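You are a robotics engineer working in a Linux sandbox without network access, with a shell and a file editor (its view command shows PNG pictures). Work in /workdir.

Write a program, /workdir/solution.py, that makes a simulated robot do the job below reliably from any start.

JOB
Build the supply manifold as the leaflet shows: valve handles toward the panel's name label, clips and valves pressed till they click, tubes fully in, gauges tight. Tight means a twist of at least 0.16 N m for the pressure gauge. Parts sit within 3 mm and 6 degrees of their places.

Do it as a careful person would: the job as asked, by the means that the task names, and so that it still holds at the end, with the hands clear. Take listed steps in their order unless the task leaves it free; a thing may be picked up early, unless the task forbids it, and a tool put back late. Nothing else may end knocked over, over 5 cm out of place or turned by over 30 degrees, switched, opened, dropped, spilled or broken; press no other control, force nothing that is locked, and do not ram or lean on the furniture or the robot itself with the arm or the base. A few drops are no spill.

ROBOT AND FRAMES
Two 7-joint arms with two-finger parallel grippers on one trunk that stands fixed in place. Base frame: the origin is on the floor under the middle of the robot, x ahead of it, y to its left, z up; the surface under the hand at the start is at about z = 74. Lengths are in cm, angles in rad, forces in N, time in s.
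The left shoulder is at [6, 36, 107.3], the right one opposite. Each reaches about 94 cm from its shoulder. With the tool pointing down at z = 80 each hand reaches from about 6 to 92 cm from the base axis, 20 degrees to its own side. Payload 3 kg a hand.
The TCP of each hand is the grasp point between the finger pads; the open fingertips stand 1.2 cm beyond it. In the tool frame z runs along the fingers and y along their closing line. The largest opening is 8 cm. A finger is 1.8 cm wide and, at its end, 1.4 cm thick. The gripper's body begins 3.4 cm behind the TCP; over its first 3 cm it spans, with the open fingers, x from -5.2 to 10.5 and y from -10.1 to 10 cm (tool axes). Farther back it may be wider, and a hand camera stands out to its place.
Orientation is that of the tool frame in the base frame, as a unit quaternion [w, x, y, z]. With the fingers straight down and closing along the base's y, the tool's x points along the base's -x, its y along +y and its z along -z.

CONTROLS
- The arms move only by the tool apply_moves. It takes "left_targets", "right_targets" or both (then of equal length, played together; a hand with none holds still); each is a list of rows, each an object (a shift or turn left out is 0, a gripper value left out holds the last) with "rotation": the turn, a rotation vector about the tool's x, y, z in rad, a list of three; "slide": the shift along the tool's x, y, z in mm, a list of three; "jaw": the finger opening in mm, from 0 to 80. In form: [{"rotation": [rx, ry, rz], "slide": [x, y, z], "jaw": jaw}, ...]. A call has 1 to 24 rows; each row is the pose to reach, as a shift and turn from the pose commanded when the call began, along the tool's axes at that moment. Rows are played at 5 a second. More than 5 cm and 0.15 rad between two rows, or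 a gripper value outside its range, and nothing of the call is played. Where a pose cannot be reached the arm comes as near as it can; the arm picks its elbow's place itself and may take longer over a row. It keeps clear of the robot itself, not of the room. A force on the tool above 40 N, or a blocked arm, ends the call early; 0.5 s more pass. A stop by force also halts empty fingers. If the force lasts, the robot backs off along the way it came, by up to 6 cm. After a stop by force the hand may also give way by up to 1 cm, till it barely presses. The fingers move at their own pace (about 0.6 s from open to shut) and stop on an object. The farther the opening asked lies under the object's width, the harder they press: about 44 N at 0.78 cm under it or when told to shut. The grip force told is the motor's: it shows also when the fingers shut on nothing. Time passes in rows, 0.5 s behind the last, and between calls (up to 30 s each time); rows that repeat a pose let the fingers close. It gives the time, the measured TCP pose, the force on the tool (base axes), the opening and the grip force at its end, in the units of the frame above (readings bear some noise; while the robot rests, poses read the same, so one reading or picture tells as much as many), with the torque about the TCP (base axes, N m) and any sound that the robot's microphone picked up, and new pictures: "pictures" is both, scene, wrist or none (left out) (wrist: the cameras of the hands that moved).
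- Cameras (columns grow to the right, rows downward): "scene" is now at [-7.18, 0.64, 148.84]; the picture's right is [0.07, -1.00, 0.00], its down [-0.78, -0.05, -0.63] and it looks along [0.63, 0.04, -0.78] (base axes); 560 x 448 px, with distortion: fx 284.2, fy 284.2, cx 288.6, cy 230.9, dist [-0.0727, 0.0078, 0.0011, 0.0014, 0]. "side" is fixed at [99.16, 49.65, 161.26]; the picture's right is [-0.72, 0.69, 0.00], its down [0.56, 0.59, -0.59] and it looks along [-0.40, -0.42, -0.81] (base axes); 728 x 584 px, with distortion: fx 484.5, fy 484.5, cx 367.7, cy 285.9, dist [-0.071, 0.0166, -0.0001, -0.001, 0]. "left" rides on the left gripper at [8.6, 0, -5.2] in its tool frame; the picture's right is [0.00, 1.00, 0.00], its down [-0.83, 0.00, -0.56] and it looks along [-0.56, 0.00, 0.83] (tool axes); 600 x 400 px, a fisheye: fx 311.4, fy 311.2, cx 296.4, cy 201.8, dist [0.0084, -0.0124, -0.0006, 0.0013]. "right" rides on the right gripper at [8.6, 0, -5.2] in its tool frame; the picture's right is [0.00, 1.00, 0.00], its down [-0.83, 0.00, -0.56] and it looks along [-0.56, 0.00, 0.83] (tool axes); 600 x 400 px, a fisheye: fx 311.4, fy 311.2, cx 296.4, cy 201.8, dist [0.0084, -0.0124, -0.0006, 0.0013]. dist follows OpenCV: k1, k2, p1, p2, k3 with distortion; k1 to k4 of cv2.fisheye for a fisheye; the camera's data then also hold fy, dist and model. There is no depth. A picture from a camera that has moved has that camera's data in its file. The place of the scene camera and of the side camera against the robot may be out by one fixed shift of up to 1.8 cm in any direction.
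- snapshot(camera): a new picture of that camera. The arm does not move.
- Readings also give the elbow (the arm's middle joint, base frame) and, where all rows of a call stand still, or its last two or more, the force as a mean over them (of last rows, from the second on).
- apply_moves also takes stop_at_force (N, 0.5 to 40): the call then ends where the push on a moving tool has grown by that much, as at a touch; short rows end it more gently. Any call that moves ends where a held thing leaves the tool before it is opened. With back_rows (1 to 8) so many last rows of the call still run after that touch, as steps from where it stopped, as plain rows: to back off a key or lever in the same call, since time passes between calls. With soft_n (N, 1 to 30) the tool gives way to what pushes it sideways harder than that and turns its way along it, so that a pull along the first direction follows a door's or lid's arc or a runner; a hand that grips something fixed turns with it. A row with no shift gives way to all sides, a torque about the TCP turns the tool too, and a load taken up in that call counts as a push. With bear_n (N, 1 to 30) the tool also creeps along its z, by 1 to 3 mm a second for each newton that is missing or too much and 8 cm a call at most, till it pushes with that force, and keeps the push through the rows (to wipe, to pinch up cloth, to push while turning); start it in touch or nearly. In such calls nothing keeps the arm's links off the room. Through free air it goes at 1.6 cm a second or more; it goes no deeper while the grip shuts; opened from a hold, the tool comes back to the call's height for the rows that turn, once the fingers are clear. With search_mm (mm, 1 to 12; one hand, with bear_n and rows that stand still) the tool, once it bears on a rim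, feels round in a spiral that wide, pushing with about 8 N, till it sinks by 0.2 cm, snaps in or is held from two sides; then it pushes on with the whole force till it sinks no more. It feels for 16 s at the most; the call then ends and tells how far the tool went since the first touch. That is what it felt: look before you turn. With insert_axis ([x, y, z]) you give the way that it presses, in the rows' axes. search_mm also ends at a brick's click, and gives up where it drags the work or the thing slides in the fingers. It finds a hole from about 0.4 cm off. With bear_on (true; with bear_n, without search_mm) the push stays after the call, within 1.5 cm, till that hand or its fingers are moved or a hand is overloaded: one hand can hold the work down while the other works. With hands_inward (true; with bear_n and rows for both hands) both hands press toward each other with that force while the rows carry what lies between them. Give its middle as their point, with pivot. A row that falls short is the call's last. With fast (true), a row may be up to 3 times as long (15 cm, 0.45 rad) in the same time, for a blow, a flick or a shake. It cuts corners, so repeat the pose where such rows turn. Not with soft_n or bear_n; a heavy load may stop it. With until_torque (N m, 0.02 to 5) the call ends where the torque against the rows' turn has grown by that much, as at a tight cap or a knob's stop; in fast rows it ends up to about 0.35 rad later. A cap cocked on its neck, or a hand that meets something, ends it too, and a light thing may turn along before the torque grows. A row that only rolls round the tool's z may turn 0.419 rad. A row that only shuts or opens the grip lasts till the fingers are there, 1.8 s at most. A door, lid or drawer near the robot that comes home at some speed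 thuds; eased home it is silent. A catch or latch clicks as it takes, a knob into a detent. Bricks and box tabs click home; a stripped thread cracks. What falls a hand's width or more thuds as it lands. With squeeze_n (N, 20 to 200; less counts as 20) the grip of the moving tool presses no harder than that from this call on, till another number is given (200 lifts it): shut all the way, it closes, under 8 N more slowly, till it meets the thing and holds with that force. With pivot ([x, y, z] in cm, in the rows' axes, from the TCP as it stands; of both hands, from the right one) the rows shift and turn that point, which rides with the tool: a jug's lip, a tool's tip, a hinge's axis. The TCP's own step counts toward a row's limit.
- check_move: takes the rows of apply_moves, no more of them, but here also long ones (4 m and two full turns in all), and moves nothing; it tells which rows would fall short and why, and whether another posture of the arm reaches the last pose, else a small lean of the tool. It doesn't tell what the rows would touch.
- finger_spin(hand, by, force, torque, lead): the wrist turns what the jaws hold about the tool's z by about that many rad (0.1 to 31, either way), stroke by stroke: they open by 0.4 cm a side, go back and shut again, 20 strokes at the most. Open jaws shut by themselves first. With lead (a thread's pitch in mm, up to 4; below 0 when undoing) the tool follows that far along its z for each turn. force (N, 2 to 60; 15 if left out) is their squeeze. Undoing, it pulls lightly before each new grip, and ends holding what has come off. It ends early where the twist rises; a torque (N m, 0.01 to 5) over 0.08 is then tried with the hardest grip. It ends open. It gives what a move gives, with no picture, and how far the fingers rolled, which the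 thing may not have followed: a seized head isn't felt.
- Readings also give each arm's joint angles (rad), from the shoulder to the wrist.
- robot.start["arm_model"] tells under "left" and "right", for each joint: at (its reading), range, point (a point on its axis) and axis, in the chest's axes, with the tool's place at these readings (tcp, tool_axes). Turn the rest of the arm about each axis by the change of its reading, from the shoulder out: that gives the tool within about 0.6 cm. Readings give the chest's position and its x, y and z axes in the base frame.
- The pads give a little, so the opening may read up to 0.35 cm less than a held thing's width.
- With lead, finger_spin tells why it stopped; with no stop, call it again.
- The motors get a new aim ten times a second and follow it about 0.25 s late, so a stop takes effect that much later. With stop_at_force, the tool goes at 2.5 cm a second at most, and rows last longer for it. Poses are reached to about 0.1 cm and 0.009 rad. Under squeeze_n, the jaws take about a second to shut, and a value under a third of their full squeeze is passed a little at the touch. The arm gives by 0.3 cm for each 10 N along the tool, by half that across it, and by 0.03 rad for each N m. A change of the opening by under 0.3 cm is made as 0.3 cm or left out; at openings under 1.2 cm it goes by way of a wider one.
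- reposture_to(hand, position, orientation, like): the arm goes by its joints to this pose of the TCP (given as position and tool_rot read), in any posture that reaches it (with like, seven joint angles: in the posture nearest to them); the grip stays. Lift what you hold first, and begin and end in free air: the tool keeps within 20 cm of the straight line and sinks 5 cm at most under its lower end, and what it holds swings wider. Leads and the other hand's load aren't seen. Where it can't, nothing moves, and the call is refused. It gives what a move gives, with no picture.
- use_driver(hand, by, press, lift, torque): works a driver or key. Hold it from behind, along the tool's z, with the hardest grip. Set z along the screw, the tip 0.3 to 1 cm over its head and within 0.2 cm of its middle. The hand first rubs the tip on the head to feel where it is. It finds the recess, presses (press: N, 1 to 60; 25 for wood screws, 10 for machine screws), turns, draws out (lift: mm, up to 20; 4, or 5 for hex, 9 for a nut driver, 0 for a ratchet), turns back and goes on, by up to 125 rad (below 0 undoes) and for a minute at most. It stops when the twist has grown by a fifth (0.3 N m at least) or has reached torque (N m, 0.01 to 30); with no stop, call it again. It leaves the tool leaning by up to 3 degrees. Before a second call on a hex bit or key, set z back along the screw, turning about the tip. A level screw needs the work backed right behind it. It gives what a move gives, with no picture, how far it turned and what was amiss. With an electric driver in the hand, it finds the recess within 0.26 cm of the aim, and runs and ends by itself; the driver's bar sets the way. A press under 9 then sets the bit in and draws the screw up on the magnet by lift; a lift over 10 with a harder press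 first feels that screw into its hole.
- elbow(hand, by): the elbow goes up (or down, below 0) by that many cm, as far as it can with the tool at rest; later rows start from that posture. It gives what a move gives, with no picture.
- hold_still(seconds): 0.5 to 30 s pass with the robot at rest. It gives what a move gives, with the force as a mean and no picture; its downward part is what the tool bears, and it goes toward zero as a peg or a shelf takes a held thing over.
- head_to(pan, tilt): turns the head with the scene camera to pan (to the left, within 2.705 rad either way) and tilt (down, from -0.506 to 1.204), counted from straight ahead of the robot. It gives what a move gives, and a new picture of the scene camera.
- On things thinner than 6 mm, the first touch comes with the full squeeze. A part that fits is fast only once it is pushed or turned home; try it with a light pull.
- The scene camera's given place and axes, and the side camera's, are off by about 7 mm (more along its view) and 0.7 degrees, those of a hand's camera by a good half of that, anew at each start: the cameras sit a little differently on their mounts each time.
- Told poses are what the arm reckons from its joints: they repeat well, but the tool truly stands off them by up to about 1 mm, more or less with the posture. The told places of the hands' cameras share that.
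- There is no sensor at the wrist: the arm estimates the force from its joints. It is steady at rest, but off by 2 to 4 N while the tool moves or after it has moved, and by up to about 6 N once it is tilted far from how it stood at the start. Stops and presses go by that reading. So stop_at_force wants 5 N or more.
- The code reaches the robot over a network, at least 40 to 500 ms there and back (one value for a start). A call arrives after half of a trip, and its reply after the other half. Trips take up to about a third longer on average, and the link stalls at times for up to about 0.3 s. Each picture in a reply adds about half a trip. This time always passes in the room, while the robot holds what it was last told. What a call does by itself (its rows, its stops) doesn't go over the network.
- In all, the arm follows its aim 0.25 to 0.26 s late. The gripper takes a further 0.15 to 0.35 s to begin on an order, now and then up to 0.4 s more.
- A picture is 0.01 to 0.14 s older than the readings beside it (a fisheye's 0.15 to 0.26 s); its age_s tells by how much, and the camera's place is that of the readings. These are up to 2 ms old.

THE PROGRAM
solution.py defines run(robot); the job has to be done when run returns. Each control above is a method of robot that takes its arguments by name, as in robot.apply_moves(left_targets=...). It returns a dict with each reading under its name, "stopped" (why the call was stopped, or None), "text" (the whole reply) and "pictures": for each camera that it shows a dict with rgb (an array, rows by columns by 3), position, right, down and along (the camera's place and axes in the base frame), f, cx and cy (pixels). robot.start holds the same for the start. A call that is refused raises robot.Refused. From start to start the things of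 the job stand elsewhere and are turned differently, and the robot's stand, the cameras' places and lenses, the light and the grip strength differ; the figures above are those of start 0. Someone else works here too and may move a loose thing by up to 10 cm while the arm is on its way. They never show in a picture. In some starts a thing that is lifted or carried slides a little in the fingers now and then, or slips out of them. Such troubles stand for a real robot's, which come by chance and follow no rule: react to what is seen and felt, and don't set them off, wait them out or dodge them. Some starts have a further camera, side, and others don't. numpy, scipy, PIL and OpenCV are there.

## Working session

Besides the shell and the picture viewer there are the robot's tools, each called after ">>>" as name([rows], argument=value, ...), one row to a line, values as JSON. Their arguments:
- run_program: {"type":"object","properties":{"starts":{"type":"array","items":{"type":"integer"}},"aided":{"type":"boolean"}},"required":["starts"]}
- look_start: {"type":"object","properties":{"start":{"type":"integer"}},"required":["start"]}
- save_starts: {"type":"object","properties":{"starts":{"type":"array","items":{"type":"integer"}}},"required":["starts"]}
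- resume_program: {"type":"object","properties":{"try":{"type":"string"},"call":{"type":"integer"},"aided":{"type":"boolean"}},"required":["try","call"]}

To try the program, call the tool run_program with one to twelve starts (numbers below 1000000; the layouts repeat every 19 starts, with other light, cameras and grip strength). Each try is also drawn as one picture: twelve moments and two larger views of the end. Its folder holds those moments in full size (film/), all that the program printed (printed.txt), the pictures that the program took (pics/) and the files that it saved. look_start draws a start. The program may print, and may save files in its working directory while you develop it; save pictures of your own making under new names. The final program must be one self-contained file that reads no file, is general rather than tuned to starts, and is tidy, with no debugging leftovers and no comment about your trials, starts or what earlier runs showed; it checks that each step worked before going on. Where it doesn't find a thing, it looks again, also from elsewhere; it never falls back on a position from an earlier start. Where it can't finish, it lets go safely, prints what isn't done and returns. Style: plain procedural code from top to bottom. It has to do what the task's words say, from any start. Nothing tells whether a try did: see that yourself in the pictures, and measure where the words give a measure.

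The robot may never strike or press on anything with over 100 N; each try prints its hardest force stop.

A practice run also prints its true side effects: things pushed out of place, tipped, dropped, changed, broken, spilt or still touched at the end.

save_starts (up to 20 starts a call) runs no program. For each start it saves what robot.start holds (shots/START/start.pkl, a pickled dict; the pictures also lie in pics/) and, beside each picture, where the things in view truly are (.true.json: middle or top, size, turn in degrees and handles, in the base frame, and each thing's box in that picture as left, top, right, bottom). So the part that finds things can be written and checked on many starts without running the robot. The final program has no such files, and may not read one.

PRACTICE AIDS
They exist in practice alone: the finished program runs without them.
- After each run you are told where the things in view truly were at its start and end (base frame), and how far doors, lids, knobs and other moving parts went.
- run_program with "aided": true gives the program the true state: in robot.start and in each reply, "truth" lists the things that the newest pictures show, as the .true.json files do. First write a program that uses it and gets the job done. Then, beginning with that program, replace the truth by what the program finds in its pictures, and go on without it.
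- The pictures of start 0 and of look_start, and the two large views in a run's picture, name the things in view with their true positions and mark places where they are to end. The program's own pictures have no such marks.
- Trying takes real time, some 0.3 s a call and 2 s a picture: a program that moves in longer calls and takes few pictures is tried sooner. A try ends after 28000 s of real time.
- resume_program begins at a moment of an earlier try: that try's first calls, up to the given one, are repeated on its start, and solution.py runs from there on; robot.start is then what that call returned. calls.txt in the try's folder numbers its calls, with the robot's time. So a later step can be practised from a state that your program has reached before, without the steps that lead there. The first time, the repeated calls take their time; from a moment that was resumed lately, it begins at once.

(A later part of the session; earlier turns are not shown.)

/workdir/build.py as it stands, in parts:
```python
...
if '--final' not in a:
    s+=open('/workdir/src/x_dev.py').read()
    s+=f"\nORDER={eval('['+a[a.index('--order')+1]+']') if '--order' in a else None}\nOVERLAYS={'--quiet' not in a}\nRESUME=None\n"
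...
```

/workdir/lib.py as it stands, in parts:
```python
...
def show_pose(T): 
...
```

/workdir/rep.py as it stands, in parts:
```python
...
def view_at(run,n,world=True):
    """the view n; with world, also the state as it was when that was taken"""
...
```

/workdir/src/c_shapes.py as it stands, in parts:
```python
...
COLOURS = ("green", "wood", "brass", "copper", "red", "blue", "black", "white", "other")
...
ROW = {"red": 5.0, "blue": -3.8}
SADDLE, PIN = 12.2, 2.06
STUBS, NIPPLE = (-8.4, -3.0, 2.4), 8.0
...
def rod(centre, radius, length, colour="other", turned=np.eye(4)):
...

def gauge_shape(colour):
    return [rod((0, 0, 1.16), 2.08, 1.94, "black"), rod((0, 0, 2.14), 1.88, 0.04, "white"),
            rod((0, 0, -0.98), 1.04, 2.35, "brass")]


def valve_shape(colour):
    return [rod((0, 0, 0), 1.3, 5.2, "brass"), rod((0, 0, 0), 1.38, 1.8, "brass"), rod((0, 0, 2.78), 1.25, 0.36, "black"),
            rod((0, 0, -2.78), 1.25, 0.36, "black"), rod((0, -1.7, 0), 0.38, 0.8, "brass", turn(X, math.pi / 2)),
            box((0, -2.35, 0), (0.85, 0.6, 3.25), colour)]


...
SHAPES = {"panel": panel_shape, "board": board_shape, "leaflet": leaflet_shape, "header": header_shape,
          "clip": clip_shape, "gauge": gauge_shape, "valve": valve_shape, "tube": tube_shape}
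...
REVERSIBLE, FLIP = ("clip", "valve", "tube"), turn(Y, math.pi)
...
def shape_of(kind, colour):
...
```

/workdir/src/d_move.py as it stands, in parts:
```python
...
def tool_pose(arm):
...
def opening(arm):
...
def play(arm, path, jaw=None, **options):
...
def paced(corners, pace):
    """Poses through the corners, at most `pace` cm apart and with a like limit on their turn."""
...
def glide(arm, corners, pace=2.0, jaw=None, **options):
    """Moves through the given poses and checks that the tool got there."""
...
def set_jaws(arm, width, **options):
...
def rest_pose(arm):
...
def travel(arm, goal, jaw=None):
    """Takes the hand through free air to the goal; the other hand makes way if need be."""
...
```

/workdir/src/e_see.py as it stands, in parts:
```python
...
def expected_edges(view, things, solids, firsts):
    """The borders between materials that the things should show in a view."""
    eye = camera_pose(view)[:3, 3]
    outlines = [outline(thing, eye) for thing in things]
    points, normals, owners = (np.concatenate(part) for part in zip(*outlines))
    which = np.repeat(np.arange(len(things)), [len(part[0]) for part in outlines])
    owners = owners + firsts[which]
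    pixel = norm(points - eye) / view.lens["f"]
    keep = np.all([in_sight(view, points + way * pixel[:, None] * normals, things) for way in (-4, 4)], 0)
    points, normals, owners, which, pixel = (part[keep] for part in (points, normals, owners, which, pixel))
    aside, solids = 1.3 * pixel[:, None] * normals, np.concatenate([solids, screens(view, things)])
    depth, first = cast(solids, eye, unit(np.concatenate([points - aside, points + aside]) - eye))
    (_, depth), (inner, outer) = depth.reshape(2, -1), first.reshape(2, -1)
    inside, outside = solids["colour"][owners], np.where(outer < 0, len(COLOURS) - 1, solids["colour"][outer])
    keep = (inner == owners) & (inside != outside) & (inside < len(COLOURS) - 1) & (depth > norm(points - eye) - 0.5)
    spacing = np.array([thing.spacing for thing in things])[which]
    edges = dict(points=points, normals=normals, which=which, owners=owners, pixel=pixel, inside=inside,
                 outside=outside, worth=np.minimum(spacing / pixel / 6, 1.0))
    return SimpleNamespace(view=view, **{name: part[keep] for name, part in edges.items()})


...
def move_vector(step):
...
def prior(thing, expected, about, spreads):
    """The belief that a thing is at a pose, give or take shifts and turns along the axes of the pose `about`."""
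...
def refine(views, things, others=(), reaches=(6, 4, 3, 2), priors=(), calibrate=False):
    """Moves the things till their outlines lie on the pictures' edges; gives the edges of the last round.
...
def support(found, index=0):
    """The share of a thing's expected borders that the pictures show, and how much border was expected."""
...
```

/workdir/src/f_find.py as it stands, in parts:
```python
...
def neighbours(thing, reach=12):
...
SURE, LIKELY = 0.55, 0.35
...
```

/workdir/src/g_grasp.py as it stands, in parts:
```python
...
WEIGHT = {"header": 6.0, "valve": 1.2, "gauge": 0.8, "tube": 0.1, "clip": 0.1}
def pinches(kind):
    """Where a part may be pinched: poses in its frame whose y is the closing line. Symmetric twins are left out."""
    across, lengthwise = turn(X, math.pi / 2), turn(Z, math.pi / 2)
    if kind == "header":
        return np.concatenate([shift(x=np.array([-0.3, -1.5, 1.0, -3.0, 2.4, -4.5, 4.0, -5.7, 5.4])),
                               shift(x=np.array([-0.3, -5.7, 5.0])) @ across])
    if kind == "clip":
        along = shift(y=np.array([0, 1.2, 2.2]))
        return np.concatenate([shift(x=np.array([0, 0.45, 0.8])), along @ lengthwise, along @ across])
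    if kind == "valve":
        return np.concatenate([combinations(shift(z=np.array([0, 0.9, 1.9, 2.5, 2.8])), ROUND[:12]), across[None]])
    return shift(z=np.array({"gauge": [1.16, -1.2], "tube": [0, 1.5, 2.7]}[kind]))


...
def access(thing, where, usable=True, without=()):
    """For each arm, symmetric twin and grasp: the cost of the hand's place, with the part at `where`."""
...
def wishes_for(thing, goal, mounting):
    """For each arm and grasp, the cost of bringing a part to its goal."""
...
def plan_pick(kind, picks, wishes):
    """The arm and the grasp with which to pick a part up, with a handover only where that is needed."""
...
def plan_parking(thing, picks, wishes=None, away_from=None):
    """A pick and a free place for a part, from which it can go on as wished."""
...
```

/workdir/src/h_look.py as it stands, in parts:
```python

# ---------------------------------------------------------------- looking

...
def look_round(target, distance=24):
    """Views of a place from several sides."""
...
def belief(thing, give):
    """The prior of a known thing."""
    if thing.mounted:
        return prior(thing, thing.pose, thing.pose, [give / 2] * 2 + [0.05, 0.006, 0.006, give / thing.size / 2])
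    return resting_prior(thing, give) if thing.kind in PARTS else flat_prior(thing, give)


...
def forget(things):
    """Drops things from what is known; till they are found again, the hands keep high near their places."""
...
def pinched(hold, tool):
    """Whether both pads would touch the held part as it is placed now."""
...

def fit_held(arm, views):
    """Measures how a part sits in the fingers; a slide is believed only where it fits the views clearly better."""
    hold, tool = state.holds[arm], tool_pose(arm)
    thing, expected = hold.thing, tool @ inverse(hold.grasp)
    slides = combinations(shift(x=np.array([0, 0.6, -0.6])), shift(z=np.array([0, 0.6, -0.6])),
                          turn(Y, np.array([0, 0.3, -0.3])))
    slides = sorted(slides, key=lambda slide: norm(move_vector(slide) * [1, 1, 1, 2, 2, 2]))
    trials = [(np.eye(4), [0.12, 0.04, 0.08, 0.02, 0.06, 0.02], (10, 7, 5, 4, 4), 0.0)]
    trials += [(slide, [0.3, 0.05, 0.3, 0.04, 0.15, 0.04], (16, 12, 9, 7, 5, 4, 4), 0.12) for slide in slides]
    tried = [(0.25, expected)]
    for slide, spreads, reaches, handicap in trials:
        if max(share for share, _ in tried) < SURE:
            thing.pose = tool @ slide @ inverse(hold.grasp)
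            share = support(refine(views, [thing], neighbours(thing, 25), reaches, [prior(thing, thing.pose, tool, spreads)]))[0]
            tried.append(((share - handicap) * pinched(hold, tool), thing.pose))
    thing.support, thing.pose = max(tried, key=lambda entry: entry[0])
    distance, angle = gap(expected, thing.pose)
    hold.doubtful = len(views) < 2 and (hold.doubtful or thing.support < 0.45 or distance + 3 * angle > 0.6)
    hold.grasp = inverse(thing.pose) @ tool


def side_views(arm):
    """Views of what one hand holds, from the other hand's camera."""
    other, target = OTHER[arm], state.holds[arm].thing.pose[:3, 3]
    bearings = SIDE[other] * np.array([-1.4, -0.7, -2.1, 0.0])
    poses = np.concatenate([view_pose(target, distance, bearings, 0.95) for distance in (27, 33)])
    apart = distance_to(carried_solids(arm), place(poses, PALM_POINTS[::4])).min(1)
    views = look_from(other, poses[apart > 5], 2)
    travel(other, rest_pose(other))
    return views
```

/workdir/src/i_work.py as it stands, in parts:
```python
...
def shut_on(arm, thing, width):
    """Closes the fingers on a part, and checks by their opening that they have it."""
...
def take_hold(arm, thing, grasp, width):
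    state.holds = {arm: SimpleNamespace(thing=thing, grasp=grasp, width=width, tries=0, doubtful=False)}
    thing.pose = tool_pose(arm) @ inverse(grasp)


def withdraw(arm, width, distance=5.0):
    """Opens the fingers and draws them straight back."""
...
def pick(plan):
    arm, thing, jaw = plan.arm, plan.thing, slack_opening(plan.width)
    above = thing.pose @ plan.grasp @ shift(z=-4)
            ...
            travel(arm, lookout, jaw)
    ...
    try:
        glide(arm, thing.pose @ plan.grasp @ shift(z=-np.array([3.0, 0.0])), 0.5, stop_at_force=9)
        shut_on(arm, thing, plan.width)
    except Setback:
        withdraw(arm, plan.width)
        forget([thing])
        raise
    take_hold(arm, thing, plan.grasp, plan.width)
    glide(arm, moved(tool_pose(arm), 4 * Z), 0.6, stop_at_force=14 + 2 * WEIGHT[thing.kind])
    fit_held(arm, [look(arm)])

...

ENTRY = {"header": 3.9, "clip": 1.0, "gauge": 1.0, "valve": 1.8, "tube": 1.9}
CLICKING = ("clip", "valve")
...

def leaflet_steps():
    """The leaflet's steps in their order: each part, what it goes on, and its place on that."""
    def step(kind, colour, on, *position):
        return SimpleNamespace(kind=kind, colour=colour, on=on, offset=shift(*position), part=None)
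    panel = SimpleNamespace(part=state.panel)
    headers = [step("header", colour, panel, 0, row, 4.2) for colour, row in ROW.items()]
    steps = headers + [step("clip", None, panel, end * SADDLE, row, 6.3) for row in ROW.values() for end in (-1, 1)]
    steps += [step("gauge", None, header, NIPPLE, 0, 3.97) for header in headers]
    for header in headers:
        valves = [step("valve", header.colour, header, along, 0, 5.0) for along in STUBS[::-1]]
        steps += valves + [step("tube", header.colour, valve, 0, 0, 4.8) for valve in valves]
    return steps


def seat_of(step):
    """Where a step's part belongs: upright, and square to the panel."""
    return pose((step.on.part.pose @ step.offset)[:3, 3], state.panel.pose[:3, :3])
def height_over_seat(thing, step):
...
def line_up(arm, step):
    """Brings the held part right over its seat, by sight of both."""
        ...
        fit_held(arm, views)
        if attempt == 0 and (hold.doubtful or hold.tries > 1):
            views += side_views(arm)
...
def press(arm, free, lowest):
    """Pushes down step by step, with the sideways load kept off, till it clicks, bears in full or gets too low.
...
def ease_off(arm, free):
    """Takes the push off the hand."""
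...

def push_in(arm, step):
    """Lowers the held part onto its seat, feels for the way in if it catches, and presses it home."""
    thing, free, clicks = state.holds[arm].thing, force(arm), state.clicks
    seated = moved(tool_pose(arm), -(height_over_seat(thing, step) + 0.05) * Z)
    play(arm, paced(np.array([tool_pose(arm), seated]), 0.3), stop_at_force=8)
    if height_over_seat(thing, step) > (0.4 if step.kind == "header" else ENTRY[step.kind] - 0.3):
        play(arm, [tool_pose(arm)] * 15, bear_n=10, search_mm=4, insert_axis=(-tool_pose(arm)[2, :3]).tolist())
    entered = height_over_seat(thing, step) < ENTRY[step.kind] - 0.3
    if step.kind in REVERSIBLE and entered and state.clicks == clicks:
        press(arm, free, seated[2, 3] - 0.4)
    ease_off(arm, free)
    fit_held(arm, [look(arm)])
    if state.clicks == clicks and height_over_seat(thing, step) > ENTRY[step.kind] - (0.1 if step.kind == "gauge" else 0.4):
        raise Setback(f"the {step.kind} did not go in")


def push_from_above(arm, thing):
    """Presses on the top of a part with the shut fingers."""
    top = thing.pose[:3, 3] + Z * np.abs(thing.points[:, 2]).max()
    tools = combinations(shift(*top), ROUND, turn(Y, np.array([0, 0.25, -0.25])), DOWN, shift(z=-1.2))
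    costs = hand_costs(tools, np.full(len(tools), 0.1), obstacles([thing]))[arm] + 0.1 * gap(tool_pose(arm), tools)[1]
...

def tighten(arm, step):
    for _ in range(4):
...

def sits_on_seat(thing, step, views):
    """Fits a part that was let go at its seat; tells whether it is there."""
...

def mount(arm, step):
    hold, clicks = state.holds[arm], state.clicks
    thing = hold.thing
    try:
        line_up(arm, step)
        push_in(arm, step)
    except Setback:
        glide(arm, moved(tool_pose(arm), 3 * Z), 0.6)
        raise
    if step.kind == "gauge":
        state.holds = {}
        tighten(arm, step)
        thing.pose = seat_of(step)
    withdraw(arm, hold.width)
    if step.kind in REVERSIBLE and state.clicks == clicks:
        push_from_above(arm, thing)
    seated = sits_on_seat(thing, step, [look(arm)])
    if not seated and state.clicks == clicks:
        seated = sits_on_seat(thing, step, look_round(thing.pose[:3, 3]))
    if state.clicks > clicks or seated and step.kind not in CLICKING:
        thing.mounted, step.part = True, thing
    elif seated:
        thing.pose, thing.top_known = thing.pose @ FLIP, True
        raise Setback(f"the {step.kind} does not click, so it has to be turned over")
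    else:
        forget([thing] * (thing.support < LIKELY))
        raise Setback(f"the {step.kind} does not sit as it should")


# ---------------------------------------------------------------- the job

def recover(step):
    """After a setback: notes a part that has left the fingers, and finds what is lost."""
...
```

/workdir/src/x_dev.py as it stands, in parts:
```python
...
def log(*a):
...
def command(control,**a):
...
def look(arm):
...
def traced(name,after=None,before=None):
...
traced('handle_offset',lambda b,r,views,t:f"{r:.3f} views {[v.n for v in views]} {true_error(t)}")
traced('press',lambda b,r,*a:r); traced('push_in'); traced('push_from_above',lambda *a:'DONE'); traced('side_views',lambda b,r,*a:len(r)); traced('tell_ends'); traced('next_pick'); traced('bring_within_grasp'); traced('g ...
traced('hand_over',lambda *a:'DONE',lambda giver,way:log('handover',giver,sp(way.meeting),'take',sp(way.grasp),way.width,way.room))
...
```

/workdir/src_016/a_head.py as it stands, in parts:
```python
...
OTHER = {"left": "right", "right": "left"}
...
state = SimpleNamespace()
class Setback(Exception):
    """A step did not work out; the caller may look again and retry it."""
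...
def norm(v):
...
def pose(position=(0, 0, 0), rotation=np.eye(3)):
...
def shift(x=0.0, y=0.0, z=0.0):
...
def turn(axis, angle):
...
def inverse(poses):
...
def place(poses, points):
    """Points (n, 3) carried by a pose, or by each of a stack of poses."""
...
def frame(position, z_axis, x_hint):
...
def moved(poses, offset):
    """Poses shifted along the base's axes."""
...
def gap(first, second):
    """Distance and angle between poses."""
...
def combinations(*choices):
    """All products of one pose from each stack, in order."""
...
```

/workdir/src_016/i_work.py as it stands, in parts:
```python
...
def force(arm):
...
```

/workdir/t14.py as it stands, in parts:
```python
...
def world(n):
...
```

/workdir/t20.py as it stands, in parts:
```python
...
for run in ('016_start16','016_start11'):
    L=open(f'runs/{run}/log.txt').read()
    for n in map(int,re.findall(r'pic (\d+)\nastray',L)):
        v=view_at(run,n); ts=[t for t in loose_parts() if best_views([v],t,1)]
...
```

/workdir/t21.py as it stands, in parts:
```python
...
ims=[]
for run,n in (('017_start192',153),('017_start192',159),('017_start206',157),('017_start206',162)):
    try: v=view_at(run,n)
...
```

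View /workdir/v/a.png

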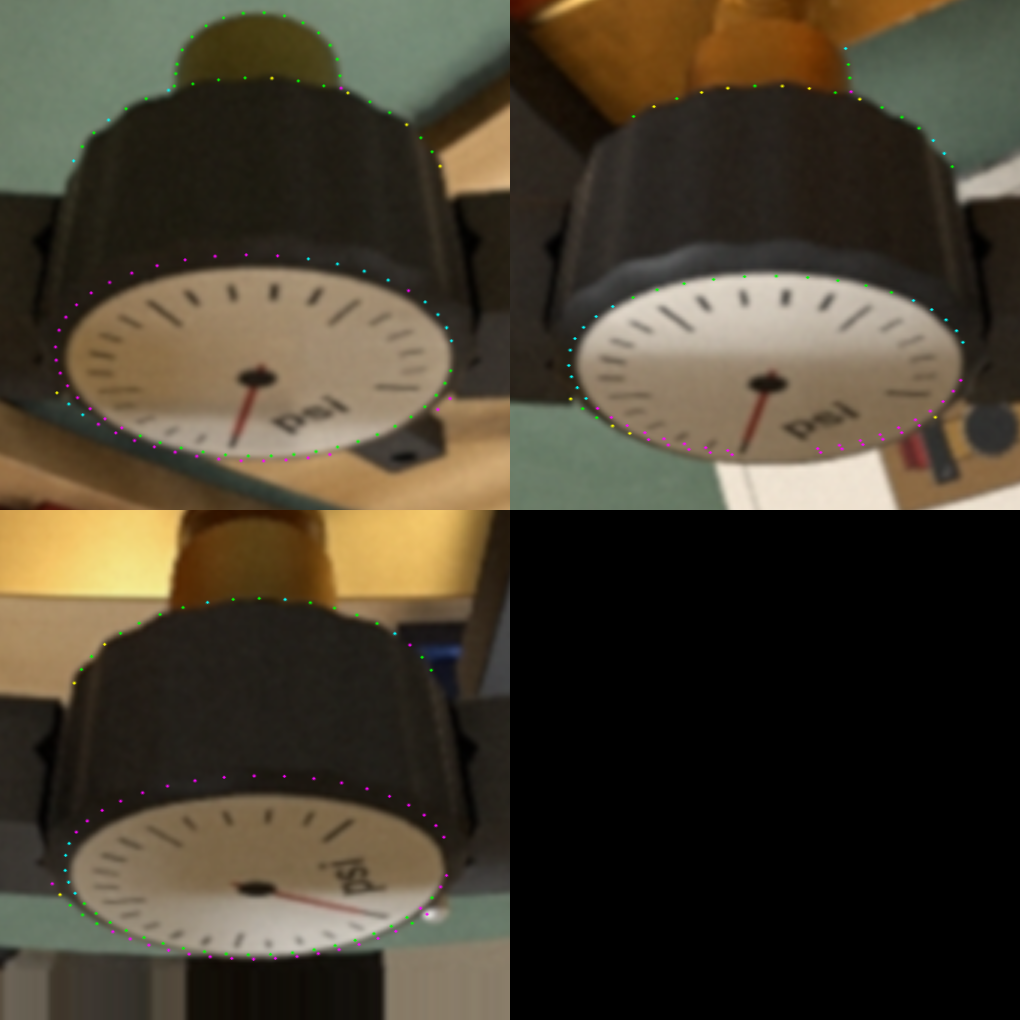

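```bash
cd /workdir && python3 - <<'E'
def sub(f,a,b,n=1):
    s=open(f).read(); assert s.count(a)==n,(f,a,s.count(a)); open(f,'w').write(s.replace(a,b))
sub('src/e_see.py','''    spacing = np.array([thing.spacing''','''    # White looks like wood in the shade, so its border with black is looked for from the black side.
    swap = (inside == COLOURS.index("white")) & (outside == COLOURS.index("black"))
    inside[swap], outside[swap], normals[swap] = outside[swap], inside[swap], -normals[swap]
    spacing = np.array([thing.spacing''')
E
cat > t22.py <<'E'
from rep import *
import re
from scipy.optimize import minimize
cases=[]
for run in ('017_start192','017_start206','017_start200'):
    L=open(f'runs/{run}/log.txt').read()
    seg=L[L.index('gauge at'):]; seg=seg[:seg.index('finge ')]
    ns=[int(n) for n in re.findall(r'pic (\d+)',seg)]
    ns=ns[:5]+([int(re.findall(r'pic (\d+)',L[L.index('finge '):])[0])] if run!='017_start192' else [])
    for n in ns:
        v=view_at(run,n); 
        held=v.camera in state.holds
        t=state.holds[v.camera].thing if held else min([t for t in state.things if t.kind=='gauge'],key=lambda t:norm(t.pose[:2,3]-tool_pose(v.camera)[:2,3]))
        cases.append((v,t,neighbours(t,15),dict(state.mount),state.table,t.pose.copy(),held))
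def shape(p):
    R,top,low,rf,zf,rs,zs=p
    return [rod((0,0,(top+low)/2),R,top-low,'black'),rod((0,0,(top+zf)/2-0.01),rf+0.05,zf-top,'black'),rod((0,0,zf-0.02),rf,0.04,'white'),rod((0,0,(low+zs)/2),rs,low-zs,'brass')]
def score(p,show=False):
    SHAPES['gauge']=lambda c:shape(p); shape_of.cache_clear(); sh=shape_of('gauge',None); tot=[]
    for v,t,nb,m,tab,p0,held in cases:
        state.mount,state.table=dict(m),tab; vars(t).update(sh); t.pose=p0; v.nudge=np.eye(4)
        f=refine([v],[t],nb,(8,5,4,3),[prior(t,p0,p0,[0.15,0.15,0.1,0.02,0.02,0.02])]); tot.append(support(f)[0])
    if show: print(np.round(tot,2))
    return np.mean(tot)
p=np.array([2.08,1.95,0.19,1.82,2.16,1.04,-2.155]); best=score(p,True); print(best)
for step in (0.08,0.04,0.02):
  for _ in range(2):
    for i in (1,3,4,0,2,5,6):
        for s in (1,-1):
            q=p.copy(); q[i]+=s*step; c=score(q)
            if c>best+0.001: p,best=q,c; break
  print(step,np.round(p,2),round(best,3),flush=True)
score(p,True)
E
export OMP_NUM_THREADS=1 OPENBLAS_NUM_THREADS=1; time python3 t22.py
```

```text
[0.73 0.87 0.84 0.68 0.82 0.84 0.84 0.87 0.86 0.85 0.91 0.82 0.91 0.84 0.85 0.86 0.85]
0.8378356605744007
0.08 [ 2.08  1.87  0.19  1.82  2.32  1.04 -2.15] 0.871
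0.04 [ 2.08  1.87  0.19  1.82  2.32  1.04 -2.19] 0.873
0.02 [ 2.08  1.87  0.19  1.82  2.32  1.04 -2.19] 0.873
[0.85 0.9  0.85 0.72 0.76 0.89 0.88 0.89 0.89 0.9  0.92 0.91 0.89 0.89 0.9  0.91 0.9 ]
real	0m20.447s
user	0m20.060s
sys	0m0.162s
```

```bash
cd /workdir && cat > ed.py <<'E'
def sub(f,a,b,n=1):
    f='/workdir/src/'+f; s=open(f).read(); assert s.count(a)==n,(f,a,s.count(a)); open(f,'w').write(s.replace(a,b))
def between(f,a,b,new):
    f='/workdir/src/'+f; s=open(f).read(); i=s.index(a); j=s.index(b,i) if b else len(s); open(f,'w').write(s[:i]+new+s[j:])
E
python3 - <<'E'
from ed import *
between('c_shapes.py','def gauge_shape','def valve_shape','''def gauge_shape(colour):
    return [rod((0, 0, 1.03), 2.08, 1.68, "black"), rod((0, 0, 2.04), 1.87, 0.34, "black"),
            rod((0, 0, 2.22), 1.82, 0.04, "white"), rod((0, 0, -0.98), 1.04, 2.35, "brass")]


''')
sub('g_grasp.py','"gauge": [1.16, -1.2]','"gauge": [1.1, -1.2]')
sub('h_look.py','''        return prior(thing, thing.pose, thing.pose, [give / 2] * 2 + [0.05, 0.006, 0.006, give / thing.size / 2])
''','''        home = state.panel.pose @ thing.home
        return prior(thing, home, home, [0.12, 0.1, 0.03, 0.008, 0.04 / thing.size, 0.12 / thing.size])
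''')
between('h_look.py','def fit_held(','def side_views(','''def fit_held(arm, views):
    """Measures how a part sits in the fingers; a slide is believed only where it fits the views clearly better.

    One camera always has the same sight of the part, so its small corrections are not added up.
    """
    hold, tool = state.holds[arm], tool_pose(arm)
    thing, expected = hold.thing, tool @ hold.correction @ inverse(hold.grasp)
    slides = combinations(shift(x=np.array([0, 0.6, -0.6])), shift(z=np.array([0, 0.6, -0.6])),
                          turn(Y, np.array([0, 0.3, -0.3])))
    slides = sorted(slides, key=lambda slide: norm(move_vector(slide) * [1, 1, 1, 2, 2, 2]))
    trials = [(np.eye(4), [0.12, 0.04, 0.06, 0.02, 0.05, 0.02], (12, 9, 7, 5, 4, 4), 0.0)]
    trials += [(slide, [0.3, 0.05, 0.3, 0.04, 0.15, 0.04], (16, 12, 9, 7, 5, 4, 4), 0.12) for slide in slides]
    tried = [(0.25, thing.pose)]
    for slide, spreads, reaches, handicap in trials:
        if max(share for share, _ in tried) < SURE:
            thing.pose = tool @ slide @ inverse(tool) @ expected
            found = refine(views, [thing], neighbours(thing, 25), reaches, [prior(thing, thing.pose, tool, spreads)])
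            tried.append(((support(found)[0] - handicap) * pinched(hold, tool), thing.pose))
    thing.support, thing.pose = max(tried, key=lambda entry: entry[0])
    distance, angle = gap(expected, thing.pose)
    slid = distance + 3 * angle > 0.55
    hold.grasp = inverse(thing.pose) @ tool
    hold.correction = np.eye(4) if slid or len(views) > 1 else inverse(tool) @ expected @ hold.grasp
    hold.doubtful = len(views) == 1 and (hold.doubtful or slid or thing.support < 0.45)


''')
f='i_work.py'
sub(f,'width=width, tries=0, doubtful=False)','width=width, correction=np.eye(4), doubtful=False, tries=0)')
between(f,'ENTRY = {','def leaflet_steps','''# How high over its seat a part first meets it, and how high it may be stopped once it has found the way in.
ENTRY = {"header": 3.9, "clip": 1.0, "gauge": 1.05, "valve": 1.8, "tube": 1.9}
ENTERED = {"header": 0.45, "clip": 0.55, "gauge": 0.8, "valve": 0.9, "tube": 0.9}
CLICKING = ("clip", "valve")
FULL_PUSH, GIVE = 32.0, np.array([0.015, 0.015, 0.045])


''')
between(f,'def leaflet_steps','def seat_of','''def leaflet_steps():
    """The leaflet's steps in their order: each part, what it goes on, and its place on that and on the panel."""
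    def step(kind, colour, on, *position):
        offset = shift(*position)
        return SimpleNamespace(kind=kind, colour=colour, on=on, offset=offset, home=on.home @ offset, part=None)
    panel = SimpleNamespace(part=state.panel, home=np.eye(4))
    headers = [step("header", colour, panel, 0, row, 4.28) for colour, row in ROW.items()]
    steps = headers + [step("clip", None, panel, end * SADDLE, row, 6.33) for row in ROW.values() for end in (-1, 1)]
    steps += [step("gauge", None, header, NIPPLE, 0, 3.92) for header in headers]
    for header in headers:
        valves = [step("valve", header.colour, header, along, 0, 5.0) for along in STUBS[::-1]]
        steps += valves + [step("tube", header.colour, valve, 0, 0, 4.7) for valve in valves]
    return steps


''')
sub(f,"if attempt == 0 and (hold.doubtful or hold.tries > 1):","if attempt < 3 and hold.doubtful or attempt == 0 and hold.tries > 1:")
between(f,'def push_in','def push_from_above','''def push_in(arm, step):
    """Lowers the held part onto its seat, feels for the way in if it catches, and presses it home.

    Tells whether the grip bore the full push.
    """
    thing, free, clicks = state.holds[arm].thing, force(arm), state.clicks
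    seated = moved(tool_pose(arm), -height_over_seat(thing, step) * Z)
    play(arm, paced(np.array([tool_pose(arm), moved(seated, -0.1 * Z)]), 0.3), stop_at_force=8)
    if height_over_seat(thing, step) > ENTERED[step.kind]:
        play(arm, [tool_pose(arm)] * 15, bear_n=10, search_mm=4, insert_axis=(-tool_pose(arm)[2, :3]).tolist())
    pressing = step.kind in REVERSIBLE and height_over_seat(thing, step) < ENTERED[step.kind] and state.clicks == clicks
    borne = pressing and press(arm, free, seated[2, 3] - 0.5)
    ease_off(arm, free)
    fit_held(arm, [look(arm)])
    if state.clicks == clicks and height_over_seat(thing, step) > ENTERED[step.kind] + 0.05:
        raise Setback(f"the {step.kind} did not go in")
    return borne


''')
between(f,'def tighten','def sits_on_seat','''def tighten(arm):
    """Lets go of the gauge, takes the hand onto its axis and spins it tight; tells whether it got tight."""
    hold = state.holds.pop(arm)
    socket = place(hold.thing.pose, [-1.9 * Z])[0]
    set_jaws(arm, hold.width + 1.4)
    glide(arm, frame(socket + 3.3 * Z, -Z, tool_pose(arm)[:3, 0]), 0.3, stop_at_force=9)
    for _ in range(8):
        if command("finger_spin", hand=arm, by=31, force=15, torque=0.3, lead=1.5)["stopped"]:
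            break
    return bool(state.reply["stopped"]) and opening(arm) > hold.width


''')
between(f,'def mount(','# ------------------','''def mount(arm, step):
    hold, clicks = state.holds[arm], state.clicks
    thing = hold.thing
    if step.kind == "gauge":
        travel(OTHER[arm], rest_pose(OTHER[arm]))
    try:
        line_up(arm, step)
        borne = push_in(arm, step)
    except Setback:
        glide(arm, moved(tool_pose(arm), 3 * Z), 0.6)
        raise
    tight = step.kind == "gauge" and tighten(arm)
    withdraw(arm, hold.width)
    if step.kind == "gauge":
        thing.pose = seat_of(step)
    if state.clicks == clicks and (step.kind in CLICKING or step.kind == "tube" and not borne):
        push_from_above(arm, thing)
    seated = sits_on_seat(thing, step, [look(arm)])
    if not seated and state.clicks == clicks:
        seated = sits_on_seat(thing, step, look_round(thing.pose[:3, 3]))
    if state.clicks > clicks or seated and (tight or step.kind in ("header", "tube")):
        thing.pose, thing.home, thing.mounted, step.part = seat_of(step), step.home, True, thing
    elif seated and step.kind in CLICKING:
        thing.pose, thing.top_known = thing.pose @ FLIP, True
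        raise Setback(f"the {step.kind} does not click, so it has to be turned over")
    else:
        if thing.support < SURE:
            forget([thing])
        raise Setback(f"the {step.kind} does not sit as it should")


''')
sub(f,'''        shut_on(arm, thing, plan.width)
    except Setback:
        withdraw(arm, plan.width)
        forget([thing])
        raise
    take_hold(arm, thing, plan.grasp, plan.width)
    glide(arm, moved(tool_pose(arm), 4 * Z), 0.6, stop_at_force=14 + 2 * WEIGHT[thing.kind])
''','''        shut_on(arm, thing, plan.width)
        take_hold(arm, thing, plan.grasp, plan.width)
        glide(arm, moved(tool_pose(arm), 4 * Z), 0.6, stop_at_force=14 + 2 * WEIGHT[thing.kind])
    except Setback:
        forget([thing])
        withdraw(arm, plan.width)
        raise
''')
sub('x_dev.py',"traced('press',","traced('tighten',lambda b,r,*a:(r,state.reply['stopped'])); traced('press',")
E
python3 build.py; cat > t23.py <<'E'
from t14 import *
world(9); panel=[t for t in state.things if t.kind=='panel'][0]
for t in state.things:
    if t.kind in('gauge','leaflet','panel'): print(t.kind,show_pose(t.pose))
g=[t for t in state.things if t.kind=='gauge' and t.pose[0,3]>85][0]
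a=access(g,g.pose); print({k:(v.min(),np.isfinite(v).sum()) for k,v in a.items()})
for c in ROW:
    w=wishes_for(g,panel.pose@shift(8,ROW[c],8.2),True); print({k:v.min() for k,v in w.items()})
    p=plan_pick('gauge',a,w); print(p.cost)
    p=plan_parking(g,a,w); print(p.cost)
E
python3 t23.py
```

```text
2329 lines
leaflet [ 87.53 -18.42  74.34] yaw 0.6 tilt 29.8
panel [ 68.52 -12.49  74.08] yaw -89.2 tilt 0.1
gauge [ 90.49 -47.37  76.24] yaw -104.5 tilt 180.0
gauge [81.35 15.54 77.02] yaw -81.3 tilt 0.0
{'left': (inf, 0), 'right': (0.9158132089473721, 18)}
{'left': inf, 'right': 0.663801229250886}
inf
10.140409711235773
{'left': inf, 'right': 0.6550296110982324}
inf
10.131638093083119
```

```bash
cd /workdir; export OMP_NUM_THREADS=1 OPENBLAS_NUM_THREADS=1; (python3 t14.py 9 > a.txt 2>&1 &)
```

```text
(no output)
```

>>> run_program(starts=[192,200,197,208], aided=true)

```text
start 192: the program ran to its end; ended at 346 s after 217 calls; force stops 0; side effects: none; picture: runs/018_start192/film.png
truly, at the start (base frame, cm): manifold panel middle [56.6, -6.7, 77.4], turned -87.0 degrees; red ended header middle [55.9, 40.4, 77.0], turned 176.0 degrees; red tube middle [41.0, 21.6, 78.6], turned -89.0 degrees; red tube middle [48.0, 21.7, 78.6], turned -89.0 degrees; red tube middle [55.0, 21.8, 78.6], turned -89.0 degrees; blue ended header middle [52.1, -46.5, 77.5], turned 1.0 degrees; blue tube middle [41.4, -33.8, 78.6], turned -89.0 degrees; blue tube middle [48.4, -33.7, 78.6], turned -89.0 degrees; blue tube middle [55.4, -33.6, 78.6], turned -89.0 degrees; red handled valve middle [36.1, 26.4, 75.8], turned -165.0 degrees; red handled valve middle [58.6, 20.0, 76.1], turned 88.0 degrees; red handled valve middle [55.1, 30.6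, 76.1], turned -159.0 degrees; pressure gauge middle [66.0, 19.6, 77.0], turned 115.0 degrees; bracket clip middle [41.0, 14.3, 75.5], turned -120.0 degrees; bracket clip middle [60.2, 14.4, 75.5], turned 85.0 degrees; blue handled valve middle [40.7, -23.0, 75.2], turned 99.0 degrees
truly, at the end (base frame, cm): manifold panel middle [56.6, -6.7, 77.4], turned -87.0 degrees; red ended header middle [61.6, -6.4, 79.5], turned -87.0 degrees; red tube middle [41.0, 21.6, 78.6], turned -89.0 degrees; red tube middle [48.0, 21.7, 78.6], turned -89.0 degrees; red tube middle [55.0, 21.8, 78.6], turned -89.0 degrees; blue ended header middle [52.9, -6.8, 79.5], turned -87.0 degrees; blue tube middle [41.4, -33.8, 78.6], turned -89.0 degrees; blue tube middle [48.4, -33.7, 78.6], turned -89.0 degrees; blue tube middle [55.4, -33.6, 78.6], turned -89.0 degrees; red handled valve middle [36.1, 26.4, 75.8], turned -165.0 degrees; red handled valve middle [58.6, 20.0, 76.1], turned 88.0 degrees; red handled valve middle [55.1, 30.6, 76.1], turned -159.0 degrees; pressure gauge middle [66.0, 19.6, 77.0], turned 115.0 degrees; bracket clip middle [61.0, 5.7, 80.4], turned 93.0 degrees; bracket clip middle [52.2, 5.3, 80.4], turned 93.0 degrees; blue handled valve middle [40.7, -23.0, 75.2], turned 99.0 degrees
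Setback: no clear way for the right hand
Setback: no clear way for the right hand
Setback: no clear way for the right hand
Setback: no clear way for the right hand
Setback: no clear way for the right hand
Setback: no clear way for the right hand
Setback: no clear way for the right hand
Setback: no clear way for the right hand
Setback: no clear way for the right hand
Setback: no clear way for the right hand
Setback: no clear way for the right hand
Setback: no clear way for the right hand
Setback: no clear way for the right hand
Setback: no clear way for the right hand
done 5
clock 346.1 cpu 43 MB 720

start 200: the program ran to its end; ended at 1696 s after 881 calls; force stops 1, the hardest at 40 N; side effects: none; picture: runs/018_start200/film.png
truly, at the start (base frame, cm): manifold panel middle [56.4, 1.7, 77.4], turned 173.0 degrees; red ended header middle [56.0, 39.9, 77.5], turned 2.0 degrees; red tube middle [45.9, 26.9, 78.6], turned -88.0 degrees; red tube middle [52.9, 27.0, 78.6], turned -88.0 degrees; red tube middle [59.9, 27.2, 78.6], turned -88.0 degrees; blue ended header middle [57.0, -41.8, 77.5], turned 0.0 degrees; blue tube middle [46.5, -29.0, 78.6], turned -90.0 degrees; blue tube middle [53.5, -29.0, 78.6], turned -90.0 degrees; blue tube middle [60.5, -29.0, 78.6], turned -90.0 degrees; red handled valve middle [64.2, 18.5, 75.8], turned -101.0 degrees; red handled valve middle [61.9, 33.2, 76.3], turned 122.0 degrees; red handled valve middle [62.7, 45.8, 75.2], turned 82.0 degrees; pressure gauge middle [67.1, 26.5, 77.0], turned 83.0 degrees; bracket clip middle [53.0, 18.2, 75.3], turned 126.0 degrees; bracket clip middle [73.4, 30.8, 74.6], turned 9.0 degrees; blue handled valve middle [60.7, -24.6, 76.1], turned -57.0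 degrees
truly, at the end (base frame, cm): manifold panel middle [56.4, 1.7, 77.4], turned 173.0 degrees; red ended header middle [55.7, -3.3, 79.4], turned 173.0 degrees; red tube middle [64.0, -4.3, 88.0], turned 16.0 degrees; red tube middle [58.7, -3.6, 88.0], turned -55.0 degrees; red tube middle [53.3, -3.0, 88.0], turned 176.0 degrees; blue ended header middle [56.8, 5.5, 79.4], turned 173.0 degrees; blue tube middle [65.0, 4.4, 88.0], turned 148.0 degrees; blue tube middle [59.7, 5.1, 88.0], turned -61.0 degrees; blue tube middle [54.4, 5.7, 88.0], turned -52.0 degrees; red handled valve middle [53.4, -2.4, 83.2], turned 172.0 degrees; red handled valve middle [64.1, -3.7, 83.2], turned 174.0 degrees; red handled valve middle [58.8, -3.0, 83.2], turned 173.0 degrees; pressure gauge middle [47.8, -2.3, 82.3], turned -105.0 degrees; bracket clip middle [69.0, 4.0, 80.4], turned -6.0 degrees; bracket clip middle [67.9, -4.8, 80.4], turned -8.0 degrees; blue handled valve middle [59.8, 5.8, 83.3], turned 172.0 degrees
A view is left out: no clear way for the left hand
A view is left out: no clear way for the left hand
A view is left out: no clear way for the left hand
Setback: the right hand was stopped (stopped in row 2 (right hand): the force on the tool passed its limit at 40 N (the readings are from after the stop); the commanded pose is now the measured one)
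Setback: the left hand did not get to its aim (stopped in row 9 (left hand): the arm was blocked (forearm on something outside); the commanded pose is now the measured one)
Setback: the valve does not click, so it has to be turned over
done 20
clock 1695.7 cpu 102 MB 731

start 197: the program ran to its end; ended at 1711 s after 807 calls; force stops 0; side effects: pm cold tube is still touched; picture: runs/018_start197/film.png
truly, at the start (base frame, cm): manifold panel middle [72.0, -12.7, 77.4], turned -88.0 degrees; red ended header middle [67.8, 33.6, 77.5], turned -171.0 degrees; red tube middle [55.7, 17.4, 78.6], turned -82.0 degrees; red tube middle [62.7, 18.4, 78.6], turned -82.0 degrees; red tube middle [69.6, 19.4, 78.6], turned -82.0 degrees; blue ended header middle [62.0, -52.4, 77.5], turned -171.0 degrees; blue tube middle [56.7, -41.1, 78.6], turned -86.0 degrees; blue tube middle [63.6, -40.5, 78.6], turned -86.0 degrees; blue tube middle [70.6, -40.0, 78.6], turned -86.0 degrees; red handled valve middle [51.2, 9.4, 75.4], turned 2.0 degrees; red handled valve middle [58.1, 11.8, 76.1], turned 148.0 degrees; red handled valve middle [49.9, 20.8, 75.4], turned 8.0 degrees; pressure gauge middle [89.7, 15.2, 76.1], turned -8.0 degrees; bracket clip middle [64.5, 12.7, 75.5], turned -18.0 degrees; bracket clip middle [76.2, 18.9, 75.5], turned 87.0 degrees; blue handled valve middle [53.4, -35.9, 76.1], turned -150.0 degrees
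truly, at the end (base frame, cm): manifold panel middle [72.0, -12.7, 77.4], turned -88.0 degrees; red ended header middle [77.0, -12.6, 79.4], turned -88.0 degrees; red tube middle [77.1, -15.0, 88.0], turned -59.0 degrees; red tube middle [76.9, -9.6, 88.0], turned -25.0 degrees; red tube middle [76.7, -4.1, 88.0], turned -178.0 degrees; blue ended header middle [68.2, -12.9, 79.4], turned -88.0 degrees; blue tube middle [56.7, -41.0, 78.6], turned -86.0 degrees; blue tube middle [63.6, -40.5, 78.6], turned -86.0 degrees; blue tube middle [35.7, -38.0, 109.2], turned -117.0 degrees; red handled valve middle [76.3, -9.6, 83.2], turned -87.0 degrees; red handled valve middle [76.5, -15.0, 83.2], turned -88.0 degrees; red handled valve middle [76.0, -4.2, 83.2], turned -88.0 degrees; pressure gauge middle [68.5, -20.9, 82.3], turned -123.0 degrees; bracket clip middle [68.7, -25.0, 80.4], turned -88.0 degrees; bracket clip middle [67.7, -0.6, 80.4], turned 92.0 degrees; blue handled valve middle [67.2, -4.5, 83.3], turned -87.0 degrees
Setback: a valve is no longer where it was
Setback: a valve is no longer where it was
Setback: a valve is no longer where it was
Setback: the right hand did not get to its aim (it fell short)
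Setback: the right hand did not get to its aim (it fell short)
Setback: the right hand did not get to its aim (it fell short)
Setback: the right hand did not get to its aim (it fell short)
Setback: the right hand did not get to its aim (it fell short)
Setback: the right hand did not get to its aim (it fell short)
Setback: the right hand did not get to its aim (it fell short)
Setback: the right hand did not get to its aim (it fell short)
Setback: the right hand did not get to its aim (it fell short)
Setback: the right hand did not get to its aim (it fell short)
Setback: the right hand did not get to its aim (it fell short)
Setback: the right hand did not get to its aim (it fell short)
Setback: the right hand did not get to its aim (it fell short)
Setback: the right hand did not get to its aim (it fell short)
done 17
clock 1710.7 cpu 99 MB 679

start 208: the program ran to its end; ended at 527 s after 269 calls; force stops 0; side effects: none; picture: runs/018_start208/film.png
truly, at the start (base frame, cm): manifold panel middle [56.1, -1.0, 77.4], turned -8.0 degrees; red ended header middle [56.9, 47.1, 77.3], turned -12.0 degrees; red tube middle [48.2, 30.3, 78.6], turned -94.0 degrees; red tube middle [55.2, 29.8, 78.6], turned -94.0 degrees; red tube middle [62.1, 29.3, 78.6], turned -94.0 degrees; blue ended header middle [55.8, -39.8, 77.5], turned -2.0 degrees; blue tube middle [45.7, -26.7, 78.6], turned -92.0 degrees; blue tube middle [52.7, -26.9, 78.6], turned -92.0 degrees; blue tube middle [59.7, -27.1, 78.6], turned -92.0 degrees; red handled valve middle [53.7, 37.9, 76.3], turned -75.0 degrees; red handled valve middle [54.8, 24.4, 76.1], turned -50.0 degrees; red handled valve middle [62.0, 35.3, 77.8], turned -94.0 degrees; pressure gauge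 middle [70.0, 33.2, 77.0], turned -94.0 degrees; bracket clip middle [69.4, 22.9, 75.5], turned -84.0 degrees; bracket clip middle [41.8, 30.1, 74.9], turned -178.0 degrees; blue handled valve middle [40.6, -19.1, 75.4], turned -27.0 degrees
truly, at the end (base frame, cm): manifold panel middle [56.1, -1.0, 77.4], turned -8.0 degrees; red ended header middle [56.8, 3.9, 79.5], turned -8.0 degrees; red tube middle [48.2, 30.3, 78.6], turned -94.0 degrees; red tube middle [55.2, 29.8, 78.6], turned -94.0 degrees; red tube middle [62.1, 29.3, 78.6], turned -94.0 degrees; blue ended header middle [55.6, -4.7, 79.5], turned -8.0 degrees; blue tube middle [45.7, -26.7, 78.6], turned -92.0 degrees; blue tube middle [52.7, -26.9, 78.6], turned -92.0 degrees; blue tube middle [69.2, -24.5, 78.6], turned 88.0 degrees; red handled valve middle [53.7, 37.9, 76.3], turned -75.0 degrees; red handled valve middle [54.8, 24.4, 76.1], turned -50.0 degrees; red handled valve middle [62.0, 35.3, 77.8], turned -94.0 degrees; pressure gauge middle [70.0, 33.2, 77.0], turned -94.0 degrees; bracket clip middle [68.8, 2.3, 80.4], turned 172.0 degrees; bracket clip middle [41.8, 30.1, 74.9], turned -178.0 degrees; blue handled valve middle [40.6, -19.1, 75.4], turned -18.0 degrees
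A view is left out: the left hand did not get to its aim (it fell short)
A view is left out: the right hand did not get to its aim (it fell short)
Setback: no clear way for the right hand
Setback: no clear way for the right hand
Setback: no clear way for the right hand
Setback: no clear way for the right hand
Setback: no clear way for the right hand
Setback: no clear way for the right hand
Setback: no clear way for the right hand
Setback: no clear way for the right hand
Setback: no clear way for the right hand
Setback: no clear way for the right hand
Setback: no clear way for the right hand
Setback: no clear way for the right hand
Setback: no clear way for the right hand
Setback: no clear way for the right hand
done 5
clock 526.8 cpu 70 MB 728
```

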